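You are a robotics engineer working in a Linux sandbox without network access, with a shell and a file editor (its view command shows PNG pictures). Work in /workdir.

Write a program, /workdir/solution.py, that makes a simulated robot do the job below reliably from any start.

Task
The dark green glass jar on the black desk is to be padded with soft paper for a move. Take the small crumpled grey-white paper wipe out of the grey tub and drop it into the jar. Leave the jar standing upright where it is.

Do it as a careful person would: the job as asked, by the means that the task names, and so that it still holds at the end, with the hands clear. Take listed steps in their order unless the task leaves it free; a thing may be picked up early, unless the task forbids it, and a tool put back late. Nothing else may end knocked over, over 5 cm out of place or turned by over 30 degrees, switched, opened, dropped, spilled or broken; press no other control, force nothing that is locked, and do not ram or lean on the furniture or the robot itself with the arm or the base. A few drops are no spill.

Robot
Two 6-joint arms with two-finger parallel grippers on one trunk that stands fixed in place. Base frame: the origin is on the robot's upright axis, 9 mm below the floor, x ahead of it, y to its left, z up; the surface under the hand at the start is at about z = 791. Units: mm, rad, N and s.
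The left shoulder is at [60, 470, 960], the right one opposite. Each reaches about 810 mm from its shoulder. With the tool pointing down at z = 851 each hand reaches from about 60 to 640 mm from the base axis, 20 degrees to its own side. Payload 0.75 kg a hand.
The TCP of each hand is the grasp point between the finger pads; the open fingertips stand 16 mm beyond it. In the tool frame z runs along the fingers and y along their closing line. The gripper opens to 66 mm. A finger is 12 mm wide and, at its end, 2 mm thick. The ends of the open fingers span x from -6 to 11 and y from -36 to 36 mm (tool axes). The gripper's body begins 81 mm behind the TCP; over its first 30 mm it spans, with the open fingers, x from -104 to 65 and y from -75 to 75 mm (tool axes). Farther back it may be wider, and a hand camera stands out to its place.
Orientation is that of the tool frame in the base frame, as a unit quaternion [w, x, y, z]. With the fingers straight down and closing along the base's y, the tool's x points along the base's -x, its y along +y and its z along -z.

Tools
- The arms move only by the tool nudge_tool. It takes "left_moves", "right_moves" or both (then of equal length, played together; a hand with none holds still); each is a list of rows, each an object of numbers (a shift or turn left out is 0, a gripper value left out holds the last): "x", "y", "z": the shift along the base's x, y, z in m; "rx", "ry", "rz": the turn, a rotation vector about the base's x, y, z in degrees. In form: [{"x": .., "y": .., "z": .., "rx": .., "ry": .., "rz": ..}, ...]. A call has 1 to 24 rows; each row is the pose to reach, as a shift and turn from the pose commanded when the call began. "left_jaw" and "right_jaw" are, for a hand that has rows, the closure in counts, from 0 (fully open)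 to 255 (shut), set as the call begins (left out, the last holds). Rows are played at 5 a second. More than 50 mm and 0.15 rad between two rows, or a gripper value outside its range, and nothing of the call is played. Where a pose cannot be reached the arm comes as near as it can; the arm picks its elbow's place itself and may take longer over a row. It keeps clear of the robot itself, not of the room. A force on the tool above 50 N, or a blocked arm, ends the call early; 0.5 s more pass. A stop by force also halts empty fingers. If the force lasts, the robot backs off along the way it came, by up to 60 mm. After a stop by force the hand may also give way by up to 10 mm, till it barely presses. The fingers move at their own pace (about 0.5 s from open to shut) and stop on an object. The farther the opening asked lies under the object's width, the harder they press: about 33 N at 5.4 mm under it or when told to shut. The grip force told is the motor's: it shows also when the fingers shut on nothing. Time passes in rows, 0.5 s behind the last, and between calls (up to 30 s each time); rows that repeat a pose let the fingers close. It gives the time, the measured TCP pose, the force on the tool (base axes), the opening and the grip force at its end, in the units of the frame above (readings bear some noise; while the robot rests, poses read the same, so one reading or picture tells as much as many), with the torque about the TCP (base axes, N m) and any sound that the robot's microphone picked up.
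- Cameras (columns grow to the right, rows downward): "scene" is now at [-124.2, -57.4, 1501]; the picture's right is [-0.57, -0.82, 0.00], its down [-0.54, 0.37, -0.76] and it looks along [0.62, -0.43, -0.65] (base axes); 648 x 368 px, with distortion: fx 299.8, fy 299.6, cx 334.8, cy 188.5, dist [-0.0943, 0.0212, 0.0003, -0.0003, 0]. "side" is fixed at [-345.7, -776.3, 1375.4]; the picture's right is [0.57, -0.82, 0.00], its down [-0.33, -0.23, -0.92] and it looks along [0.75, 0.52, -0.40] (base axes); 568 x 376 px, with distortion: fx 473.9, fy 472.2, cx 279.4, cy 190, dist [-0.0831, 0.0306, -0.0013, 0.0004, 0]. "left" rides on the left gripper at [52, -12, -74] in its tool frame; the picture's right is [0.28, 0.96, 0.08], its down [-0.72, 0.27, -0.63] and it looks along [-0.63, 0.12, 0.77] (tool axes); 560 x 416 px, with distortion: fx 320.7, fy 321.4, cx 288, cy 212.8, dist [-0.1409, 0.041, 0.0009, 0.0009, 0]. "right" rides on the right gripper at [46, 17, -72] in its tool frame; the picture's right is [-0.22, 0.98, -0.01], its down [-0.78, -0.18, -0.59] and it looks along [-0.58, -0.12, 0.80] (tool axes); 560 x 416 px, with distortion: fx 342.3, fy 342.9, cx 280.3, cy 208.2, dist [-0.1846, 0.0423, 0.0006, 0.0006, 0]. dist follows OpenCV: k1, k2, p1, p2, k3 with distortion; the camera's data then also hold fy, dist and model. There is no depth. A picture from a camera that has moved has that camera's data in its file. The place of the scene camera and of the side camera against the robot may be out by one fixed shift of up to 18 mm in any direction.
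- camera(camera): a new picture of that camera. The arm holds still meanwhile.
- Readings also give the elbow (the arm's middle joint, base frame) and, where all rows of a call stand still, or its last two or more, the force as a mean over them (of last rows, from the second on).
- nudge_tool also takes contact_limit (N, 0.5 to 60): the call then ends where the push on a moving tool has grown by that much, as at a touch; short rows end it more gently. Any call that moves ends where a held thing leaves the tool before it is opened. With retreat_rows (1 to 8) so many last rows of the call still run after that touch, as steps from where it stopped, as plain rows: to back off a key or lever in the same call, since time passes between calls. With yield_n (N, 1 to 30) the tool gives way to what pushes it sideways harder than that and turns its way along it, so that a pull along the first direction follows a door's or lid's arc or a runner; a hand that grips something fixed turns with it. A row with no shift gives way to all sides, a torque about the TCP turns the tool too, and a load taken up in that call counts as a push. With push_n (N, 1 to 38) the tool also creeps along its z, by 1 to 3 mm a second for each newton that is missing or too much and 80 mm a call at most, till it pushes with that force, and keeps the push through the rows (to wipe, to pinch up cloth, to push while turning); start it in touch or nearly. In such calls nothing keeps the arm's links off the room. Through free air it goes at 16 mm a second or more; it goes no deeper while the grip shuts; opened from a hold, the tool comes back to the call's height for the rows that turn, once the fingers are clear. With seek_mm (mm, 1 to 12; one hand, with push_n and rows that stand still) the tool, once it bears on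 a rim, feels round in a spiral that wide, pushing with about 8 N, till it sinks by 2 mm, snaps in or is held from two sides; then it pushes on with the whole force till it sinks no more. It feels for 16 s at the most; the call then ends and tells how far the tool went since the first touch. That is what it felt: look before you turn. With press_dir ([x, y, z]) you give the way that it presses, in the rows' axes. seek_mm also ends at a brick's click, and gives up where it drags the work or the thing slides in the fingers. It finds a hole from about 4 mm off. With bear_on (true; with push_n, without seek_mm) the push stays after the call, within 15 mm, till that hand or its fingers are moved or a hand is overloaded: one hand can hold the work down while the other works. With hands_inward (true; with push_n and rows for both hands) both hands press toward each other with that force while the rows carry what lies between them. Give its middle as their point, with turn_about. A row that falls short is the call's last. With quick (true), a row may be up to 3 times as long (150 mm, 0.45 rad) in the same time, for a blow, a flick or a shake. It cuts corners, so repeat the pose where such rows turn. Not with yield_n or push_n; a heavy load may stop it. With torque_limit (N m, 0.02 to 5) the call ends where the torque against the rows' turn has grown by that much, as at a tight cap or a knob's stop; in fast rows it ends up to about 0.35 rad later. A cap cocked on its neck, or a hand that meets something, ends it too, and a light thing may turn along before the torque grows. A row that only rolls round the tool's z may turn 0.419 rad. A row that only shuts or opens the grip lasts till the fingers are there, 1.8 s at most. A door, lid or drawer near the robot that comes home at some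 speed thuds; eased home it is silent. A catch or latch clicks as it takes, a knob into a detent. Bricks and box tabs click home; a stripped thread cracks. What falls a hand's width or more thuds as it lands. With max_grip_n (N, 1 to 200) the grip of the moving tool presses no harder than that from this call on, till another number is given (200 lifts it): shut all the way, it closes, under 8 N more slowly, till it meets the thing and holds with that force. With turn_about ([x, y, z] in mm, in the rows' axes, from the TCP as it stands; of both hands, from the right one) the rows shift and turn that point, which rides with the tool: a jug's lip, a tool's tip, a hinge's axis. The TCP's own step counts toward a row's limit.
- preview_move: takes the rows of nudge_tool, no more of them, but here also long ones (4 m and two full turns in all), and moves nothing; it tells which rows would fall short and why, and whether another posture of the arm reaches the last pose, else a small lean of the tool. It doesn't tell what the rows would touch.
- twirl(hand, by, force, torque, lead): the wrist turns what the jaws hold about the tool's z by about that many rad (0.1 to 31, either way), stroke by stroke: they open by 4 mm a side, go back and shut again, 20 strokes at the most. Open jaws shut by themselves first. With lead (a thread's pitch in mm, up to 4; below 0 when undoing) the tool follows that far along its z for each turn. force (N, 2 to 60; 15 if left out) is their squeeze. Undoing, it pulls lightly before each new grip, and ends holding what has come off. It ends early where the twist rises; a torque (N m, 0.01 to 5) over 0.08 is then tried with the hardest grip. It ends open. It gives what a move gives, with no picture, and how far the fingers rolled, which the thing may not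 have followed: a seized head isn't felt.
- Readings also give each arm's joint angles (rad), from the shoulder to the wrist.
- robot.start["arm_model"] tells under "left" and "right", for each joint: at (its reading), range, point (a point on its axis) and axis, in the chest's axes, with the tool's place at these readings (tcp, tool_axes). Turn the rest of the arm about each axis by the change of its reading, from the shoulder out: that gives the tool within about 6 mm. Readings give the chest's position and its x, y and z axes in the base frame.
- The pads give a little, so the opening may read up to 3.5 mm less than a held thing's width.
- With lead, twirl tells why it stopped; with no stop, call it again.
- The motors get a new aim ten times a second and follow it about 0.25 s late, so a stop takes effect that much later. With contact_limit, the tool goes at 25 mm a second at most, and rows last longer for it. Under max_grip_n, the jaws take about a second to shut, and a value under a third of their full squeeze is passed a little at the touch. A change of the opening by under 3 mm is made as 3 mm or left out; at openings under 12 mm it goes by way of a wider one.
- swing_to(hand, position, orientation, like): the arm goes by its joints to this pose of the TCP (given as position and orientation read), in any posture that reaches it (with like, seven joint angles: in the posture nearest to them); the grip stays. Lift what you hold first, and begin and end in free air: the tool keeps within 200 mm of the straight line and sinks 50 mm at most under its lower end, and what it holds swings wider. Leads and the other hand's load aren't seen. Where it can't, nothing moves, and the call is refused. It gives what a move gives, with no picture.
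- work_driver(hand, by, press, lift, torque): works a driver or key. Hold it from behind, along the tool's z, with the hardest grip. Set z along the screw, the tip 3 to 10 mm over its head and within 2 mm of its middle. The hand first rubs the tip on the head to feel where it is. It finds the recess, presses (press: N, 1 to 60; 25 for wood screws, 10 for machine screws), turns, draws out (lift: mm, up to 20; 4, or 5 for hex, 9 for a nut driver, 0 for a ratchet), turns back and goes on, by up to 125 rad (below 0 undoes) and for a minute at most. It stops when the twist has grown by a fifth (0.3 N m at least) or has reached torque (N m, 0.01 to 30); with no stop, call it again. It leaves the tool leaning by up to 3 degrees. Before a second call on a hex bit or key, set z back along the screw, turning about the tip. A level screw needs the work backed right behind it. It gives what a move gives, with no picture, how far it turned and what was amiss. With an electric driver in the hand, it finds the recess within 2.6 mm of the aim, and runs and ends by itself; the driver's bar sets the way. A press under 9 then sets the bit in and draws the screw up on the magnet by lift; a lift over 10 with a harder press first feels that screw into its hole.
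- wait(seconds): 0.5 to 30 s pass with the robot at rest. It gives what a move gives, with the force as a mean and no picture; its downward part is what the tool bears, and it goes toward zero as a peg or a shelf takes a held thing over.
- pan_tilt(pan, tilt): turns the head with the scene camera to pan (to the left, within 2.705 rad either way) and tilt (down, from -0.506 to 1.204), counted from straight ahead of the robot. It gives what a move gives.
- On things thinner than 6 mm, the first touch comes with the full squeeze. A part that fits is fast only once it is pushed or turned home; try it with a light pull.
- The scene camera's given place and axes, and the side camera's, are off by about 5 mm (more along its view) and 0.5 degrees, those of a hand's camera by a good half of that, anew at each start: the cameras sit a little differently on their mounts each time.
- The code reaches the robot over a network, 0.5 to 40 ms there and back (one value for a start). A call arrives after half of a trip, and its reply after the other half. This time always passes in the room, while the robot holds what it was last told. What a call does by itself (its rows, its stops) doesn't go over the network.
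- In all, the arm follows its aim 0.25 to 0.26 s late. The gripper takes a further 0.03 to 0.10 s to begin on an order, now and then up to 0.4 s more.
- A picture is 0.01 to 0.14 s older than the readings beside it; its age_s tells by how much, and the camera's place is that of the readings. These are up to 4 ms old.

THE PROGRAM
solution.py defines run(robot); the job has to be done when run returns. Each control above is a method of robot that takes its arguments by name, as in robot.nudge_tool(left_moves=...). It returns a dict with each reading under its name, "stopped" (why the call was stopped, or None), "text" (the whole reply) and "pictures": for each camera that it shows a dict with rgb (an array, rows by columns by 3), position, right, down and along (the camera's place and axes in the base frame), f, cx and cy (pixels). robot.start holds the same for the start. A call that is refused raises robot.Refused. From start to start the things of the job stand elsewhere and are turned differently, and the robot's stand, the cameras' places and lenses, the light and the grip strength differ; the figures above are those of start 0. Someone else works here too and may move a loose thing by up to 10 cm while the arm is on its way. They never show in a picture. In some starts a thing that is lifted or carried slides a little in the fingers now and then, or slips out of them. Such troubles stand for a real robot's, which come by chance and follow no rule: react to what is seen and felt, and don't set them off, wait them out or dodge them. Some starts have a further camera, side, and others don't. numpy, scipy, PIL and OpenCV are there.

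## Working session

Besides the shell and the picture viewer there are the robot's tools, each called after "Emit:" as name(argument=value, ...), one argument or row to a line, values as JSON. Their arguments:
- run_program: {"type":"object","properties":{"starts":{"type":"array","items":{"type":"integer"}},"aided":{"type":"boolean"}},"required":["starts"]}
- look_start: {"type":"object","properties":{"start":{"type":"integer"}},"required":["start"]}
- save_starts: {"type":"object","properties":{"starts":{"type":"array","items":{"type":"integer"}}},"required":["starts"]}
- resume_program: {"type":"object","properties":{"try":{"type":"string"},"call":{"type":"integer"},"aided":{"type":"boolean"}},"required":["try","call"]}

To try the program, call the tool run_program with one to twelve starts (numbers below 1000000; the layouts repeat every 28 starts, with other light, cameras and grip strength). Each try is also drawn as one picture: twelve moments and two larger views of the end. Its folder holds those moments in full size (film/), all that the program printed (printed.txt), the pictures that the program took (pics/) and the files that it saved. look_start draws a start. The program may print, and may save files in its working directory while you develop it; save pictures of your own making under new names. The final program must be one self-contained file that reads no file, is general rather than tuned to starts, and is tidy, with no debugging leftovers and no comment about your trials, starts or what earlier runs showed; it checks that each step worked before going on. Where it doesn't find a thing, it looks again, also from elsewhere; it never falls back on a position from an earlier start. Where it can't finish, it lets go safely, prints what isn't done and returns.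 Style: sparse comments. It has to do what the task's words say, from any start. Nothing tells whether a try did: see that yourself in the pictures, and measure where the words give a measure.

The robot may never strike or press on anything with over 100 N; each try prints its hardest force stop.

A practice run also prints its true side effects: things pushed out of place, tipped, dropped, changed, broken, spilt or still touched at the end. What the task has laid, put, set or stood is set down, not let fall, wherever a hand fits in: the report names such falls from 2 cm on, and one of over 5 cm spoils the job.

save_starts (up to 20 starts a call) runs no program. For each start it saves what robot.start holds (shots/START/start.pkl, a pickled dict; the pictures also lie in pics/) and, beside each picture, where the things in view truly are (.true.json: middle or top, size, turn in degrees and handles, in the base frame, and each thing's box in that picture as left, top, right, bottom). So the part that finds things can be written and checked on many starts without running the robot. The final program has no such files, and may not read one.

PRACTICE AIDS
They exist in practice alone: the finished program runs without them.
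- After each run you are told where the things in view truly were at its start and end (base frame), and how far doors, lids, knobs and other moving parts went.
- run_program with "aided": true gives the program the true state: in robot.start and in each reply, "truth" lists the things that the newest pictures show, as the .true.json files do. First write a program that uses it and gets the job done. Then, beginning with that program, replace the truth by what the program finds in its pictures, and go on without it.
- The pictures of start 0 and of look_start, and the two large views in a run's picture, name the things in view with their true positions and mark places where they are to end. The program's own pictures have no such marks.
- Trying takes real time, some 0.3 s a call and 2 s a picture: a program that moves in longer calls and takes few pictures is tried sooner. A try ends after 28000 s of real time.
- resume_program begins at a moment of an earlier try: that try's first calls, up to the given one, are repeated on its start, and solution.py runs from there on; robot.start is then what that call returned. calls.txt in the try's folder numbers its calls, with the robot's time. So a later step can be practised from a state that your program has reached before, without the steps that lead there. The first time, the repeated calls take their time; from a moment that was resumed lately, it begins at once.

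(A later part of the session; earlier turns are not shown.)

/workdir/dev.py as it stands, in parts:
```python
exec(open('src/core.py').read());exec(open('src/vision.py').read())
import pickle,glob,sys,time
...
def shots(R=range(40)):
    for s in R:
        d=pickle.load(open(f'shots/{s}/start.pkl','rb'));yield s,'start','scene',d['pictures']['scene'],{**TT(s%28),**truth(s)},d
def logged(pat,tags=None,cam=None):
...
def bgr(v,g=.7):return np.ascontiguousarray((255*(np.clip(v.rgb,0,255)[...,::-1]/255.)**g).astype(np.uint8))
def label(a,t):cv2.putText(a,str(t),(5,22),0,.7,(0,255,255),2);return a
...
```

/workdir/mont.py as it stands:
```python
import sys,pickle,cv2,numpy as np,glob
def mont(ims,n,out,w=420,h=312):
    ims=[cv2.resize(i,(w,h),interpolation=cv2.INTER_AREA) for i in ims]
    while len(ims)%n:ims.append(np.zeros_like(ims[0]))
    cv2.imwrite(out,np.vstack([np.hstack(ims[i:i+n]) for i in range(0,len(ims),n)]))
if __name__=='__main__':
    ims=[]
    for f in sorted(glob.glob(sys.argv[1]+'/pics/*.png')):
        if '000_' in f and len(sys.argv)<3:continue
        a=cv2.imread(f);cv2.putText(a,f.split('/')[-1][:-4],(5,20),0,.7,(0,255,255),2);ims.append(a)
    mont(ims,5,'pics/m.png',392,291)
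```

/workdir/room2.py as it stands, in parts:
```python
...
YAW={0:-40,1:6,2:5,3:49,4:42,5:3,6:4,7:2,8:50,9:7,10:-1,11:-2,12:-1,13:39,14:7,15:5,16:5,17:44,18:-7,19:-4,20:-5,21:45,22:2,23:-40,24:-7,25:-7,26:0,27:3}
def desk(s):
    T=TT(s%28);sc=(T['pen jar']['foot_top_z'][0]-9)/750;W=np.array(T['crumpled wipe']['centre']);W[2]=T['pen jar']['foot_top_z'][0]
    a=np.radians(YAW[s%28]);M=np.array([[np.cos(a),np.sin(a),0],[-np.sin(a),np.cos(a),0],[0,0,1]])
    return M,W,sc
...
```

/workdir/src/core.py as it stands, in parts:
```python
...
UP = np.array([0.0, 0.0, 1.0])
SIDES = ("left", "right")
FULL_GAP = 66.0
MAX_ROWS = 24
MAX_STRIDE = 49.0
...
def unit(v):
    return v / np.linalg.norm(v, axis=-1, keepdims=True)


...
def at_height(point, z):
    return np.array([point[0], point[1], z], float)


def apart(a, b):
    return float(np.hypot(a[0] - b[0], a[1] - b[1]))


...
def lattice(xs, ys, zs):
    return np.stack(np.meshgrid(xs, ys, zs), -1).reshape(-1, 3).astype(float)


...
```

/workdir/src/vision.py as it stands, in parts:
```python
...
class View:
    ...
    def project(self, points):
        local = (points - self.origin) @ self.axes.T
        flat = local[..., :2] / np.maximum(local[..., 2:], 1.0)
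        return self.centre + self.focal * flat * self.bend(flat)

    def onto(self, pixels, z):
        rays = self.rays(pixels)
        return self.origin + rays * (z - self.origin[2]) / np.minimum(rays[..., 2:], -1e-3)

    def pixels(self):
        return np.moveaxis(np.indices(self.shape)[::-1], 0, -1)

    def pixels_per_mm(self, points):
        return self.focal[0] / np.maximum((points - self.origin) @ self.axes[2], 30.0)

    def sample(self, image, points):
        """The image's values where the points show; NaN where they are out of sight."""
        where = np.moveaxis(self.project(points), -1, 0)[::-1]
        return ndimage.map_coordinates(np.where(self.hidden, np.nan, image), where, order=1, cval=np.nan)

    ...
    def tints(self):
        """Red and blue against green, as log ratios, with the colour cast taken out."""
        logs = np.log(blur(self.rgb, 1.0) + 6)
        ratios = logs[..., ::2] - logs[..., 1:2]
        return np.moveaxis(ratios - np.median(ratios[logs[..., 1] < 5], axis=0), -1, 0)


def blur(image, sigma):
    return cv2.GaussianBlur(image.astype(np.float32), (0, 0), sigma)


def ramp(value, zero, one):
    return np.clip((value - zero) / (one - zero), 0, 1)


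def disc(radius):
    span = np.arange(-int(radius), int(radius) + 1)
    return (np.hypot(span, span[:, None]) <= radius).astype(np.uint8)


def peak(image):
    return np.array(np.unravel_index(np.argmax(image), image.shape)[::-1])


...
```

```bash
cd /workdir && cat >> src/vision.py <<'E'


def find_tub(view, middle, heading):
    """The rim's corners of the tub that stands on the desk near the given point."""
    shade = blur(view.shade(), 0.7)
    steepness = np.hypot(*np.gradient(shade))
    signs = np.array([[-1, -1, 0], [1, -1, 0], [1, 1, 0], [-1, 1, 0]])
    shares = np.linspace(0.1, 0.9, 7)[:, None, None, None]

    def fit(middles, turn, width):
        corners = Rotation.from_rotvec(turn * UP).apply(signs * [0.5 * TUB_ASPECT * width, 0.5 * width, 0])
        runs = np.roll(corners, -1, 0) - corners
        out = unit(np.cross(runs, UP))
        feet = middles[:, None] + corners + shares * runs
        far = np.sum((feet - view.origin) * out, -1, keepdims=True) > 0
        edge = feet + far * TUB_HEIGHT * UP
        drop = ramp(view.sample(shade, edge - 5 * out) - view.sample(shade, edge + 5 * out), 0, 0.6)
        rim = ramp(view.sample(steepness, feet + TUB_HEIGHT * UP), 0, 0.15)
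        score = np.sqrt(np.nan_to_num(drop + 0.6 * rim).mean(0)).sum(-1)
        return score.max(), middles[np.argmax(score)], corners

    coarse, fine = np.arange(-154, 155, 7), np.arange(-12, 13, 3)
    widths = np.arange(250, 325, 8)
    _, middle, _ = max((fit(middle + lattice(coarse, coarse, [0]), heading, width) for width in widths[::2]),
                       key=lambda found: found[0])
    _, middle, corners = max((fit(middle + lattice(fine, fine, [0]), heading + turn, width)
                              for width in widths for turn in np.linspace(-0.2, 0.2, 11)),
                             key=lambda found: found[0])
    return middle + corners + TUB_HEIGHT * UP


def wipe_likeness(view, radius):
    """High on pale, crinkled patches of that radius in pixels with calm surroundings."""
    scale = 8 / radius
    small = cv2.resize(view.shade(), None, fx=scale, fy=scale, interpolation=cv2.INTER_AREA if scale < 1 else cv2.INTER_LINEAR)
    small = blur(small, max(0.6, 0.6 * scale))
    spread = cv2.morphologyEx(small, cv2.MORPH_GRADIENT, np.ones((3, 3)))
    grain = np.percentile(spread, 25)
    busy = ramp(spread, grain + 0.02, grain + 0.14)
    inner, ring = disc(7.5), disc(18) - np.pad(disc(12), 6)
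    score = cv2.filter2D(busy, -1, inner / inner.sum()) - cv2.filter2D(busy, -1, ring / ring.sum())
    red, blue = (blur(tint, radius / 2) for tint in view.tints())
    return cv2.resize(score, view.shape[::-1]) * ramp(np.hypot(red, blue + 0.08), 0.3, 0.18)
E
cat > v3.py <<'E'
exec(open('dev.py').read())
TUB_ASPECT=.867;TUB_HEIGHT=88
import itertools
ims=[];E=[]
for s,tag,c,p,T,rd in itertools.chain(shots(),logged('00[46]*',['s0'],'scene')):
    v=View(p);M,W,sc=desk(s);dz=T['pen jar']['foot_top_z'][0];w=np.array(T['crumpled wipe']['centre']);r=17*v.pixels_per_mm(w)
    t0=time.time();L=wipe_likeness(v,r);g=(v.onto(v.pixels(),w[2])-w)@M.T;L*=(abs(g[...,0])<260)&(abs(g[...,1]-100)<400)
    u=peak(L);best=L.max();e=v.onto(u,w[2])-w;L[np.linalg.norm(v.pixels()-u,axis=-1)<2.5*r]=0;u2=peak(L)
    v.origin-=e;C=find_tub(v,at_height(w,dz),np.radians(YAW[s%28]));t=T.get('grey parts tub')
    red,blue=(blur(x,r/2)[u[1],u[0]] for x in v.tints())
    if t:E.append(np.r_[((C.mean(0)-t['centre'])@M.T)[:2],apart(C[1],C[2])-t['size'][0],s])
    print(s,'e%.0f %.2f/%.2f'%(np.linalg.norm(e),best,L.max()),g[u2[1],u2[0],:2].round(),'%.2f %.2f'%(red,blue),end=' | ' if len(ims)%3<2 else '\n')
    a=bgr(v);cv2.polylines(a,[v.project(C).round().astype(np.int32)],True,(0,0,255));a=cv2.getRectSubPix(a,(200,170),tuple(map(float,v.project(C.mean(0)))));ims.append(label(a,s))
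print(time.time()-t0);E=np.array(E);print(E.mean(0),E.std(0),E[abs(E[:,:3]).max(1)>14])
mont(ims[:40],10,'pics/m.png',196,166)
E
python3 v3.py
```

```text
0 e35 0.75/0.60 [145. 447.] -0.03 0.00 | 1 e6 0.84/0.58 [115. 197.] 0.00 -0.05 | 2 e10 0.88/0.62 [-167.  298.] 0.00 -0.05
3 e452 0.61/0.61 [21. -9.] -0.03 0.03 | 4 e18 0.84/0.63 [119. 372.] -0.06 0.02 | 5 e19 0.80/0.60 [-102.  412.] -0.03 0.03
6 e5 0.85/0.65 [112. 335.] -0.02 0.01 | 7 e13 0.80/0.55 [114. 177.] -0.01 -0.01 | 8 e11 0.82/0.64 [115. 368.] -0.05 0.01
9 e26 0.83/0.64 [134. 349.] -0.01 -0.02 | 10 e8 0.81/0.65 [-155.  328.] -0.01 -0.02 | 11 e19 0.88/0.56 [-135.  288.] -0.04 0.00
12 e14 0.82/0.59 [-157.  276.] -0.02 -0.01 | 13 e24 0.73/0.63 [137. 375.] -0.05 0.02 | 14 e10 0.83/0.55 [119. 333.] -0.04 0.00
15 e17 0.82/0.65 [123. 210.] -0.01 -0.02 | 16 e9 0.90/0.64 [ 215. -149.] -0.02 0.02 | 17 e16 0.82/0.59 [108. 365.] -0.02 -0.01
18 e2 0.85/0.61 [-192.  295.] -0.00 -0.03 | 19 e32 0.83/0.60 [-108.  222.] -0.00 -0.03 | 20 e35 0.73/0.63 [152. 389.] -0.02 -0.01
21 e25 0.76/0.64 [149. 379.] -0.03 0.03 | 22 e11 0.83/0.60 [-99. 127.] -0.01 -0.05 | 23 e32 0.77/0.68 [133. 166.] -0.02 -0.01
24 e2 0.88/0.58 [-16. 128.] -0.01 -0.04 | 25 e11 0.86/0.54 [-152.  312.] -0.03 0.02 | 26 e5 0.87/0.73 [-171.  318.] -0.01 -0.04
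27 e17 0.89/0.59 [-115.  124.] -0.02 -0.01 | 28 e39 0.77/0.63 [ -60. -276.] -0.02 -0.03 | 29 e3 0.81/0.63 [116. 367.] -0.01 -0.04
30 e15 0.84/0.64 [-151.  356.] -0.01 -0.04 | 31 e33 0.71/0.70 [-139.  299.] -0.04 0.02 | 32 e459 0.67/0.65 [ 96. 156.] -0.04 0.04
33 e2 0.83/0.60 [-139.  260.] -0.03 -0.01 | 34 e6 0.85/0.57 [109. 325.] -0.01 -0.01 | 35 e13 0.91/0.64 [-132. -234.] -0.01 -0.03
36 e420 0.67/0.59 [ 47. -11.] -0.06 0.05 | 37 e3 0.75/0.58 [111. 387.] 0.01 -0.03 | 38 e8 0.88/0.59 [-132.  148.] -0.00 -0.02
39 e17 0.84/0.59 [257. 293.] -0.00 -0.04 | 10 e12 0.91/0.61 [111. 390.] -0.02 -0.02 | 15 e26 0.87/0.61 [ 245. -148.] -0.05 0.00
17 e17 0.74/0.64 [111. 364.] -0.04 -0.02 | 18 e4 0.87/0.62 [-135.  144.] -0.00 -0.05 | 2 e5 0.83/0.71 [-168.  344.] -0.01 -0.02
20 e33 0.71/0.59 [151. 444.] -0.03 -0.02 | 23 e33 0.75/0.64 [135. 429.] -0.02 -0.01 | 25 e15 0.85/0.61 [-44. 431.] -0.01 -0.01
26 e7 0.85/0.68 [-170.  326.] -0.01 -0.04 | 4 e16 0.72/0.67 [115. 427.] -0.04 -0.01 | 5 e19 0.83/0.64 [107. 426.] -0.03 -0.01
7 e16 0.85/0.60 [-125. -261.] 0.00 -0.03 | 61 e29 0.83/0.58 [135. 317.] -0.01 -0.01 | 73 e6 0.77/0.65 [ 96. 371.] -0.04 0.04
79 e462 0.68/0.61 [-133.  172.] -0.02 0.01 | 81 e11 0.82/0.57 [113. 184.] -0.02 -0.02 | 82 e2 0.83/0.61 [118. 201.] -0.01 -0.03
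0.3196284770965576
[-1.   0.7  3.4 24.9] [27.9  6.7 12.3 20.8] [[  -0.4    3.6   18.     0. ]
 [  20.4  -18.7  -34.     7. ]
 [  -1.     1.    15.    10. ]
 [  23.   -27.5  -37.    19. ]
 [  34.9   25.8  -36.    22. ]
 [  -4.2    0.4   18.    28. ]
 [  -1.     1.    15.    10. ]
 [-178.4    5.7  -16.    79. ]]
```

View /workdir/pics/m.png

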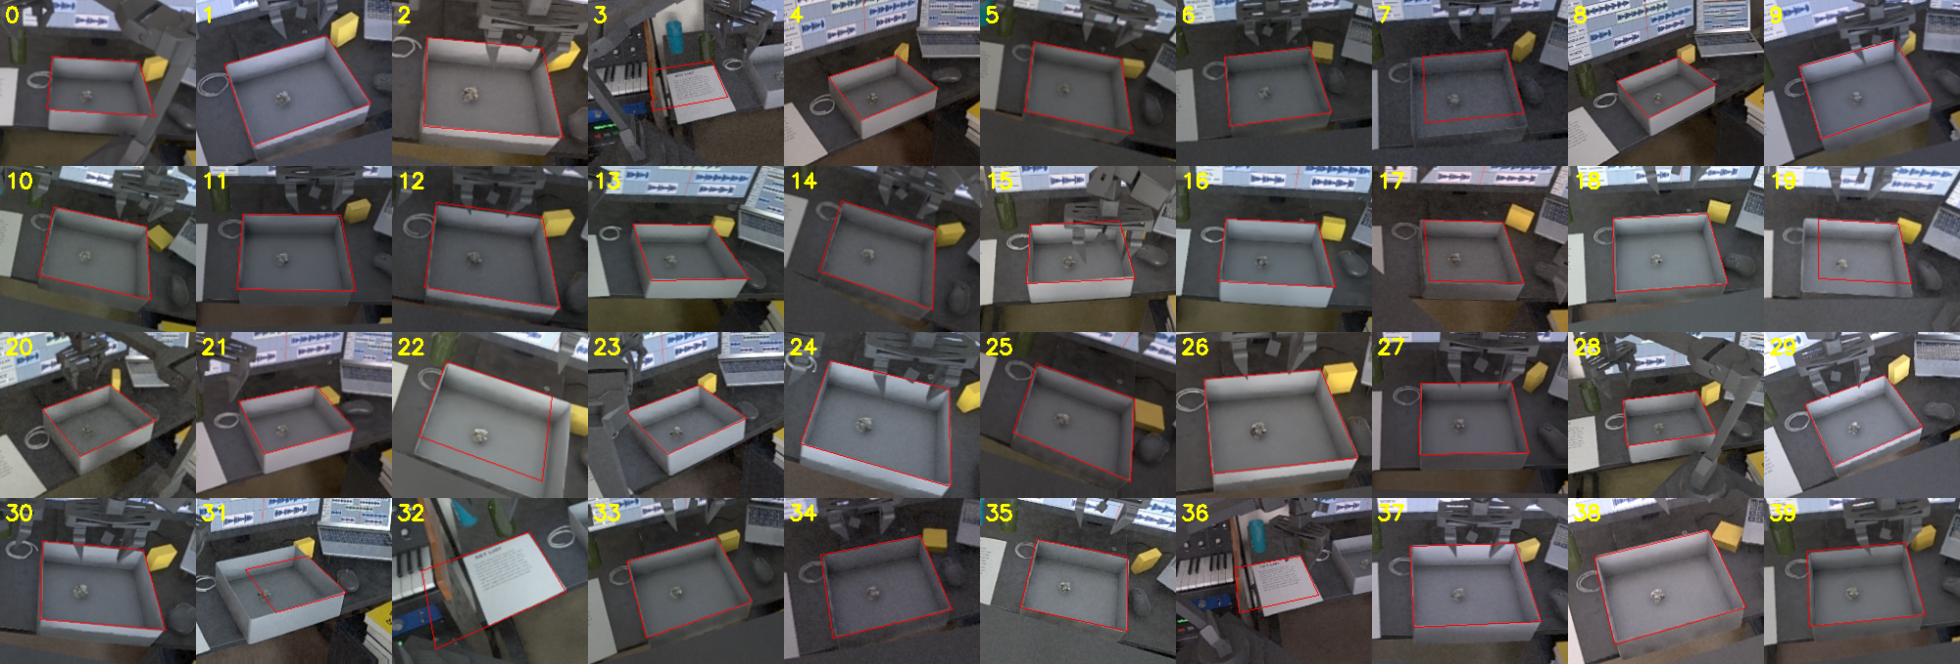

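```bash
cd /workdir && python3 - <<'E'
s=open('src/vision.py').read()
a=s.index('def find_tub')
s=s[:a]+'''def find_tub(view, middle, heading):
    """The rim's corners of the tub that stands on the desk near the given point."""
    shade = blur(view.shade(), 0.7)
    signs = np.array([[-1, -1, 0], [1, -1, 0], [1, 1, 0], [-1, 1, 0]])
    shares = np.linspace(0.1, 0.9, 7)[:, None, None, None]

    def drop(points, across, full):
        step = view.sample(shade, points - 2 * across) - view.sample(shade, points + 6 * across)
        return np.maximum(np.nan_to_num(np.clip(step / full, -1, 1)).mean(0), 0)

    def fit(middles, turn, width):
        corners = Rotation.from_rotvec(turn * UP).apply(signs * TUB_SHAPE * width / 2)
        rise = width * TUB_SHAPE * UP
        runs = np.roll(corners, -1, 0) - corners
        out = unit(np.cross(runs, UP))
        feet = middles[:, None] + corners + shares * runs
        facing = np.sign(np.sum((feet[0] - view.origin) * out, -1))
        sides = drop(feet + rise, facing[..., None] * out, 0.5) + 0.5 * (facing < 0) * drop(feet, out, 0.5)
        score = np.sqrt(sides).sum(-1)
        return score.max(), middles[np.argmax(score)], corners + rise

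    coarse, fine = np.arange(-150, 151, 6), np.arange(-8, 9, 2)
    fits = []
    for width in np.arange(245, 330, 7):
        _, rough, _ = fit(middle + lattice(coarse, coarse, [0]), heading, width)
        fits += [fit(rough + lattice(fine, fine, [0]), heading + turn, width) for turn in np.linspace(-0.15, 0.15, 11)]
    _, middle, corners = max(fits, key=lambda found: found[0])
    return middle + corners


def crinkle(shade):
    """From 0 to 1: how much the shade varies in all directions at once."""
    down, right = np.gradient(shade)
    a, b, c = blur(right * right, 1.3), blur(down * down, 1.3), blur(right * down, 1.3)
    gap = np.hypot(a - b, 2 * c)
    weak, strong = np.sqrt(np.maximum(a + b - gap, 0)), np.sqrt(a + b + gap)
    grain = np.percentile(weak, 30)
    return ramp(weak - 0.2 * strong, grain + 0.002, 1.5 * grain + 0.02)


def wipe_likeness(view, radius):
    """High on pale, crinkled patches of that radius in pixels with calm surroundings."""
    scale = 8 / radius
    shade = cv2.resize(blur(view.shade(), max(0.5, 0.5 / scale)), None, fx=scale, fy=scale, interpolation=cv2.INTER_CUBIC)
    inner, ring = disc(7.5), disc(18) - np.pad(disc(12), 6)

    def mean(image, kernel):
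        return cv2.filter2D(image, -1, kernel / kernel.sum())

    busy = crinkle(shade)
    uneven = np.sqrt(np.maximum(mean(shade ** 2, ring) - mean(shade, ring) ** 2, 0))
    score = mean(busy, inner) - mean(busy, ring) - 0.2 * ramp(uneven, 0.1, 0.5)
    red, blue = (blur(tint, radius / 2) for tint in view.tints())
    return cv2.resize(score, view.shape[::-1]) * ramp(np.hypot(red, blue + 0.03), 0.3, 0.18)
'''
open('src/vision.py','w').write(s)
s=open('src/core.py').read().replace("FULL_GAP = 66.0\n","TUB_SHAPE = np.array([0.87, 1.0, 0.3])  # depth, width and height, in widths\nFULL_GAP = 66.0\n")
open('src/core.py','w').write(s)
s=open('v3.py').read().replace("g[u2[1],u2[0],:2].round(),'%.2f %.2f'%(red,blue),end=' | ' if len(ims)%3<2","end=' | ' if len(ims)%8<7")
open('v3.py','w').write(s)
E
python3 v3.py
```

```text
0 e29 0.87/0.52 | 1 e6 0.93/0.60 | 2 e12 0.96/0.50 | 3 e16 0.77/0.44 | 4 e18 0.94/0.37 | 5 e19 0.89/0.45 | 6 e1 0.96/0.56 | 7 e14 0.73/0.40
8 e18 0.81/0.52 | 9 e23 0.82/0.64 | 10 e2 0.97/0.54 | 11 e20 0.96/0.56 | 12 e11 0.92/0.44 | 13 e19 0.83/0.44 | 14 e3 0.82/0.45 | 15 e21 0.82/0.60
16 e9 0.95/0.72 | 17 e16 0.86/0.49 | 18 e5 0.99/0.62 | 19 e29 0.74/0.55 | 20 e40 0.87/0.33 | 21 e19 0.89/0.47 | 22 e11 0.94/0.58 | 23 e27 0.89/0.63
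24 e3 0.88/0.49 | 25 e9 0.96/0.54 | 26 e7 0.98/0.62 | 27 e17 0.92/0.64 | 28 e33 0.83/0.49 | 29 e7 0.91/0.40 | 30 e11 0.93/0.47 | 31 e28 0.89/0.51
32 e12 0.74/0.35 | 33 e9 0.91/0.61 | 34 e8 0.85/0.51 | 35 e13 0.98/0.42 | 36 e36 0.75/0.53 | 37 e6 0.89/0.66 | 38 e11 1.00/0.55 | 39 e14 0.96/0.56
10 e4 0.95/0.54 | 15 e22 0.93/0.66 | 17 e12 0.77/0.34 | 18 e4 0.98/0.59 | 2 e5 0.94/0.43 | 20 e32 0.65/0.39 | 23 e21 0.86/0.57 | 25 e10 0.93/0.50
26 e6 0.93/0.64 | 4 e13 0.87/0.50 | 5 e18 0.93/0.44 | 7 e12 0.80/0.43 | 61 e20 0.95/0.62 | 73 e9 0.96/0.53 | 79 e500 0.45/0.44 | 81 e11 0.89/0.52
82 e2 0.96/0.61 | 0.7648262977600098
[ 6.4  4.8 -1.7 24.9] [10.8 32.5 10.6 20.8] [[ 27.3  16.8 -31.   14. ]
 [ 30.2  13.1 -38.   19. ]
 [ 34.9  23.8 -37.   22. ]
 [ 14.  -15.4 -20.   25. ]
 [ 57.3 216.4 -18.   79. ]]
```

```bash
cd /workdir && ls && cat src/core.py
```

```text
__pycache__
a1.py
a2.py
aided1.py
dev.py
fr.py
lm.py
lm2.py
logwrap.py
mkaided.py
mont.py
pc2.py
pics
plancheck.py
room.py
room2.py
runs
shots
sm.py
solution.py
src
start0
t1.py
t2.py
t3.py
t4.py
t5.py
t6.py
t7.py
tab.py
v1.py
v2.py
v3.py
"""Take the crumpled wipe out of the tub and drop it into the green jar."""
from dataclasses import dataclass

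import cv2
import numpy as np
from scipy import ndimage
from scipy.optimize import least_squares
from scipy.spatial.transform import Rotation

UP = np.array([0.0, 0.0, 1.0])
SIDES = ("left", "right")
TUB_SHAPE = np.array([0.87, 1.0, 0.3])  # depth, width and height, in widths
FULL_GAP = 66.0
MAX_ROWS = 24
MAX_STRIDE = 49.0
JOINT_SLACK = np.array([0.004, 0.019, 0.011])  # friction play of waist, shoulder and elbow


class Trouble(Exception):
    """A step did not work."""


# ---------------------------------------------------------------- geometry

def unit(v):
    return v / np.linalg.norm(v, axis=-1, keepdims=True)


def level(heading):
    return np.array([np.cos(heading), np.sin(heading), 0.0])


def heading_of(v):
    return np.arctan2(v[1], v[0])


def at_height(point, z):
    return np.array([point[0], point[1], z], float)


def apart(a, b):
    return float(np.hypot(a[0] - b[0], a[1] - b[1]))


def tool_axes(heading, lean, roll=0.0):
    """Fingers down, then leaned forward along the heading and rolled about themselves."""
    angles = np.stack(np.broadcast_arrays(heading, np.pi - lean, roll), -1)
    return Rotation.from_euler("ZYZ", angles).as_matrix()


@dataclass
class Block:
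    """An upright obstacle: all within `radius` of the stretch a-b, from `bottom` to `top`."""
    a: np.ndarray
    b: np.ndarray
    radius: float
    top: float
    bottom: float = 0.0

    def distance(self, points):
        run = (self.b - self.a)[:2]
        offset = points[..., :2] - self.a[:2]
        share = np.clip(offset @ run / max(run @ run, 1e-6), 0, 1)
        aside = np.linalg.norm(offset - share[..., None] * run, axis=-1) - self.radius
        above = np.maximum(points[..., 2] - self.top, self.bottom - points[..., 2])
        outside = np.hypot(np.maximum(aside, 0), np.maximum(above, 0))
        return outside + np.minimum(np.maximum(aside, above), 0)


def lattice(xs, ys, zs):
    return np.stack(np.meshgrid(xs, ys, zs), -1).reshape(-1, 3).astype(float)


def finger_points(gap, side, depths):
    slices = []
    for z in depths:
        back = (16 - z) / 76
        xs = np.linspace(-6 - 34 * back, 11 + 5 * back, 3)
        slices.append(lattice(xs, side * (gap / 2 + np.array([0, 3 + 35 * back])), [z]))
    return np.vstack(slices)


# ---------------------------------------------------------------- arms

class Arm:
    def __init__(self, robot, side, readings):
        self.robot, self.side, self.readings = robot, side, readings
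        model = robot.start["arm_model"][side]
        joints = np.array(model["point"])
        self.shoulder = joints[1] + robot.start["chest position"]
        upper = joints[3] - joints[1]
        self.upper = np.linalg.norm(upper)
        self.fore = np.linalg.norm(joints[5] - joints[3])
        self.hand = np.linalg.norm(model["tcp"] - joints[5])
        outward = level(heading_of(joints[5] - joints[1]))
        self.lowest = np.arctan2(upper[2], upper @ outward) + model["at"][1] - model["range"][1][1]
        lens = robot.start["pictures"][side]
        self.camera = (lens["position"] - self.position) @ self.axes
        self.camera_axes = np.array([lens["right"], lens["down"], lens["along"]]) @ self.axes
        self.slack = np.zeros(3)

    @property
    def position(self):
        return np.array(self.readings[self.side + "_position"], float)

    @property
    def axes(self):
        w, x, y, z = self.readings[self.side + "_orientation"]
        return Rotation.from_quat([x, y, z, w]).as_matrix()

    @property
    def gap(self):
        return self.readings[self.side + "_opening"]

    def heading_to(self, point):
        return heading_of(point - self.shoulder)

    def posture(self, position, axes):
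        """Waist turn, upper arm elevation and elbow bend for tool poses."""
        wrist = position - self.hand * axes[..., 2] - self.shoulder
        span = np.linalg.norm(wrist, axis=-1)
        cosine = (span ** 2 - self.upper ** 2 - self.fore ** 2) / (2 * self.upper * self.fore)
        bend = np.arccos(np.clip(cosine, -1, 1))
        rise = np.arctan2(self.fore * np.sin(bend), self.upper + self.fore * np.cos(bend))
        turn = np.arctan2(wrist[..., 1], wrist[..., 0])
        return np.stack([turn, np.arcsin(wrist[..., 2] / span) + rise, bend], -1)

    def elbow_and_wrist(self, posture):
        turn, rise, bend = np.moveaxis(posture, -1, 0)
        elbow = self.shoulder + self.upper * tool_axes(turn, np.pi / 2 + rise)[..., 2]
        return elbow, elbow + self.fore * tool_axes(turn, np.pi / 2 + rise - bend)[..., 2]

    def wrist_angles(self, position, axes):
        turn, rise, bend = np.moveaxis(self.posture(position, axes), -1, 0)
        hand = np.swapaxes(tool_axes(turn, np.pi / 2 + rise - bend), -1, -2) @ axes
        return np.arccos(np.clip(hand[..., 2, 2], -1, 1)), np.arctan2(hand[..., 2, 1], -hand[..., 2, 0])

    def reserve(self, position, axes):
        """Joint travel left at tool poses, in rad; below zero they are out of reach."""
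        _, rise, bend = np.moveaxis(self.posture(position, axes), -1, 0)
        pitch, roll = self.wrist_angles(position, axes)
        return np.minimum.reduce([rise - self.lowest - 0.03, (bend - 0.46) / 2, 2.75 - bend,
                                  (pitch - 0.15) / 2, (3.0 - np.abs(roll)) / 3])

    def outline(self, gap):
        """Points on the gripper, in its own frame."""
        depths = np.linspace(16, -60, 6)
        return np.vstack([
            finger_points(gap, -1, depths), finger_points(gap, 1, depths),
            lattice([-38, -8, 22], np.linspace(-75, 75, 7), [-76, -96]),
            lattice([-104, -80, -56], [-24, 0, 24], [-85, -125]),
            self.camera + lattice([-9, 9], [-9, 9], [-18, 0]) @ self.camera_axes,
            np.linspace(self.camera, [25, self.camera[1], -105], 4)])

    def clearance(self, position, axes, gap, blocks):
        """Least distance of gripper, wrist and forearm from the blocks at tool poses."""
        gripper = position[..., None, :] + self.outline(gap) @ np.swapaxes(axes, -1, -2)
        elbow, wrist = self.elbow_and_wrist(self.posture(position, axes))
        neck = np.linspace(wrist + 70 * axes[..., 2], wrist, 3, axis=-2)
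        points = np.concatenate([gripper, neck, np.linspace(wrist, elbow, 8, axis=-2)], axis=-2)
        girth = np.r_[np.zeros(gripper.shape[-2]), 38, 44, 55, np.full(8, 42)]
        sureness = np.clip(2.2 - np.linalg.norm(points - position[..., None, :], axis=-1) / 100, 1, 2)
        return np.min([((block.distance(points) - girth) * sureness).min(-1) for block in blocks], axis=0)

    def leaned_to_reach(self, position, heading, lean):
        """Tool axes with the least lean, from the given one on, that reach the position."""
        options = tool_axes(heading, np.arange(lean, max(lean + 0.01, 1.2), 0.02))
        reserve = np.minimum(self.reserve(position, options), 0.05)
        return options[np.argmax(reserve)]

    def pose_to_see(self, target, height, aside=0.0):
        """The most upright pose, so high over the target, that shows it past the fingertips."""
        axes = tool_axes(self.heading_to(target), np.arange(0.05, 0.8, 0.02))
        sight = axes @ ([0.0, 0.0, 30.0] - self.camera)
        lens = axes @ self.camera
        positions = target - lens + sight * (height + lens[:, 2:]) / sight[:, 2:] + aside * axes[..., 1]
        best = np.argmax(np.minimum(self.reserve(positions, axes), 0.07))
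        return positions[best], axes[best]

    def path(self, position, axes, step, bulge):
        """Poses from the present one to the goal, rolling the way round that the wrist allows."""
        start, start_axes = self.position, self.axes
        tip = Rotation.align_vectors(axes[:, 2], start_axes[:, 2])[0]
        roll = Rotation.from_matrix((tip.as_matrix() @ start_axes).T @ axes).as_rotvec()[2]
        length = np.linalg.norm(position - start) + 2.5 * np.linalg.norm(bulge)
        paths = []
        for twist in (roll, roll - np.copysign(2 * np.pi, roll)):
            count = int(np.ceil(max(length / step, np.hypot(tip.magnitude() / 0.08, twist / 0.14), 1)))
            share = np.linspace(0, 1, count + 1)[:, None]
            turned = Rotation.from_rotvec(share * tip.as_rotvec()).as_matrix() @ start_axes
            paths.append((start + share * (position - start) + np.sin(np.pi * share) * bulge,
                          turned @ Rotation.from_rotvec(share * twist * UP).as_matrix()))
        return min(paths, key=lambda path: abs(np.unwrap(self.wrist_angles(*path)[1])[-1]))

    def play(self, positions, axes, **options):
        """Send poses as rows, counted from the first of them."""
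        for first in range(0, len(positions) - 1, MAX_ROWS):
            part = slice(first + 1, first + 1 + MAX_ROWS)
            shifts = (positions[part] - positions[first]) / 1000
            turns = Rotation.from_matrix(axes[part] @ axes[first].T).as_rotvec(degrees=True)
            rows = [dict(zip(("x", "y", "z", "rx", "ry", "rz"), row)) for row in np.c_[shifts, turns].tolist()]
            self.readings.update(self.robot.nudge_tool(**{self.side + "_moves": rows}, **options))
            if self.readings["stopped"]:
                self.slack = np.zeros(3)
                raise Trouble(f"the {self.side} arm was {self.readings['stopped']}")

    def move(self, position, axes=None, step=30.0, bulge=np.zeros(3)):
        """Go to a pose, taking up the play of joints that reverse."""
        positions, turned = self.path(position, self.axes if axes is None else axes, step, bulge)
        postures = self.posture(positions, turned)
        slack = [self.slack]
        for change in np.diff(postures, axis=0):
            slack.append(np.clip(slack[-1] + 3 * change, -JOINT_SLACK, JOINT_SLACK))
        positions += self.elbow_and_wrist(postures + slack)[1] - self.elbow_and_wrist(postures)[1]
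        for before, after in zip(positions, positions[1:]):
            after -= (after - before) * max(0, 1 - MAX_STRIDE / max(np.linalg.norm(after - before), 1))
        self.play(positions, turned)
        behind = postures[-1] - self.posture(self.position, self.axes)
        self.slack = np.clip(slack[-1] + behind, -JOINT_SLACK, JOINT_SLACK)

    def travel(self, position, axes, blocks):
        """Go to a pose on an arc that keeps off the blocks."""
        positions, turned = self.path(position, axes, 30.0, np.zeros(3))
        arch = np.sin(np.linspace(0, np.pi, len(positions)))[:, None]

        def risk(bulge):
            way = positions + arch * bulge
            near = np.maximum(40 - self.clearance(way, turned, self.gap, blocks), 0)
            short = np.maximum(-self.reserve(way, turned), 0)
            return np.mean(near ** 2) + 1e4 * np.mean(short) + 0.3 * np.linalg.norm(bulge)

        offsets = [-110, -50, 0, 50, 110]
        self.move(position, axes, bulge=min(lattice(offsets, offsets, [0, 60]), key=risk))

    def settle(self, position, within=2.5):
        for _ in range(4):
            if np.linalg.norm(position - self.position) < within:
                break
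            self.move(position, step=8.0)

    def set_gap(self, gap, rows=3):
        closure = int(round(255 * (1 - gap / FULL_GAP)))
        order = {self.side + "_moves": [{"z": 0.0}] * rows, self.side + "_jaw": closure}
        self.readings.update(self.robot.nudge_tool(**order))


@dataclass
class Plan:
    position: np.ndarray
    axes: np.ndarray
    gap: float
    clearance: float
    cost: float

    @property
    def works(self):
        return self.clearance > 4 and np.isfinite(self.cost)


def cheapest(arm, positions, axes, gap, blocks, cost, wanted):
    reserve = arm.reserve(positions, axes)
    clearance = np.full(len(axes), -100.0)
    usable = reserve > 0
    if usable.any():
        clearance[usable] = arm.clearance(positions[usable], axes[usable], gap, blocks)
    cost = cost + 3 * np.maximum(1 - clearance / wanted, 0) ** 2 + 5 * np.maximum(0.07 - reserve, 0)
    cost = np.where(usable, cost + 10 * (clearance <= 4), np.inf)
    best = np.argmin(cost)
    return Plan(positions[best], axes[best], gap, clearance[best], cost[best])


def pinch_position(wipe, floor, axes):
    """The TCP that puts the pads on the wipe's middle with the fingertips just off the floor."""
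    position = wipe - axes @ [3.0, 0.0, 9.0]
    tips = lattice([-6, 11], [-30, 30], [16]) @ np.swapaxes(axes, -1, -2)
    position[..., 2] = floor + 11 - tips[..., 2].min(-1)
    return position


def plan_pinch(arm, wipe, floor, blocks):
    swing, lean, roll = np.radians(np.vstack([
        lattice(np.arange(-60, 61, 10), np.arange(5, 56, 2.5), [0]),
        lattice(np.arange(-150, 181, 30), [0, 8, 16], np.arange(-165, 181, 15))])).T
    twist = np.abs((swing - roll + np.pi) % (2 * np.pi) - np.pi)
    axes = tool_axes(arm.heading_to(wipe) + swing, lean, roll)
    cost = 0.8 * np.abs(lean - 0.17) + 0.4 * twist + 3 * np.abs(axes[:, 2, 1]) + 20 * (twist > 2.0)
    positions = pinch_position(wipe, floor, axes)
    plans = [cheapest(arm, positions, axes, gap, blocks, cost + extra, 22)
             for gap, extra in ((FULL_GAP, 0.0), (50.0, 0.3))]
    return min(plans, key=lambda plan: plan.cost)


def plan_release(arm, mouth, held, inward, blocks):
    """A pose that holds the wipe over the jar's mouth, rolled over so that the camera looks in."""
    grid = lattice(np.arange(-48, 49, 4), np.arange(24, 61, 3), [-24, -12, 0, 12, 24])
    swing, lean, roll = np.radians(grid).T
    axes = tool_axes(inward + swing, lean, np.pi + roll)
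    cost = 0.4 * np.abs(swing) + 1.2 * np.abs(lean - 0.63) + 1.2 * np.abs(roll)
    plans = []
    for height, extra in ((20, 0.0), (30, 0.3), (42, 0.7)):
        positions = mouth + height * UP - axes @ held
        entries = entry_to(positions, inward)
        unwinds = np.abs(arm.wrist_angles(positions, axes)[1] - arm.wrist_angles(entries, axes)[1]) > 2
        barred = np.where(unwinds | (arm.reserve(entries, axes) < 0), np.inf, 0)
        plans.append(cheapest(arm, positions, axes, FULL_GAP, blocks, cost + extra + barred, 35))
    return min(plans, key=lambda plan: plan.cost)


def entry_to(position, inward):
    return position - 110 * level(inward) + 55 * UP
```

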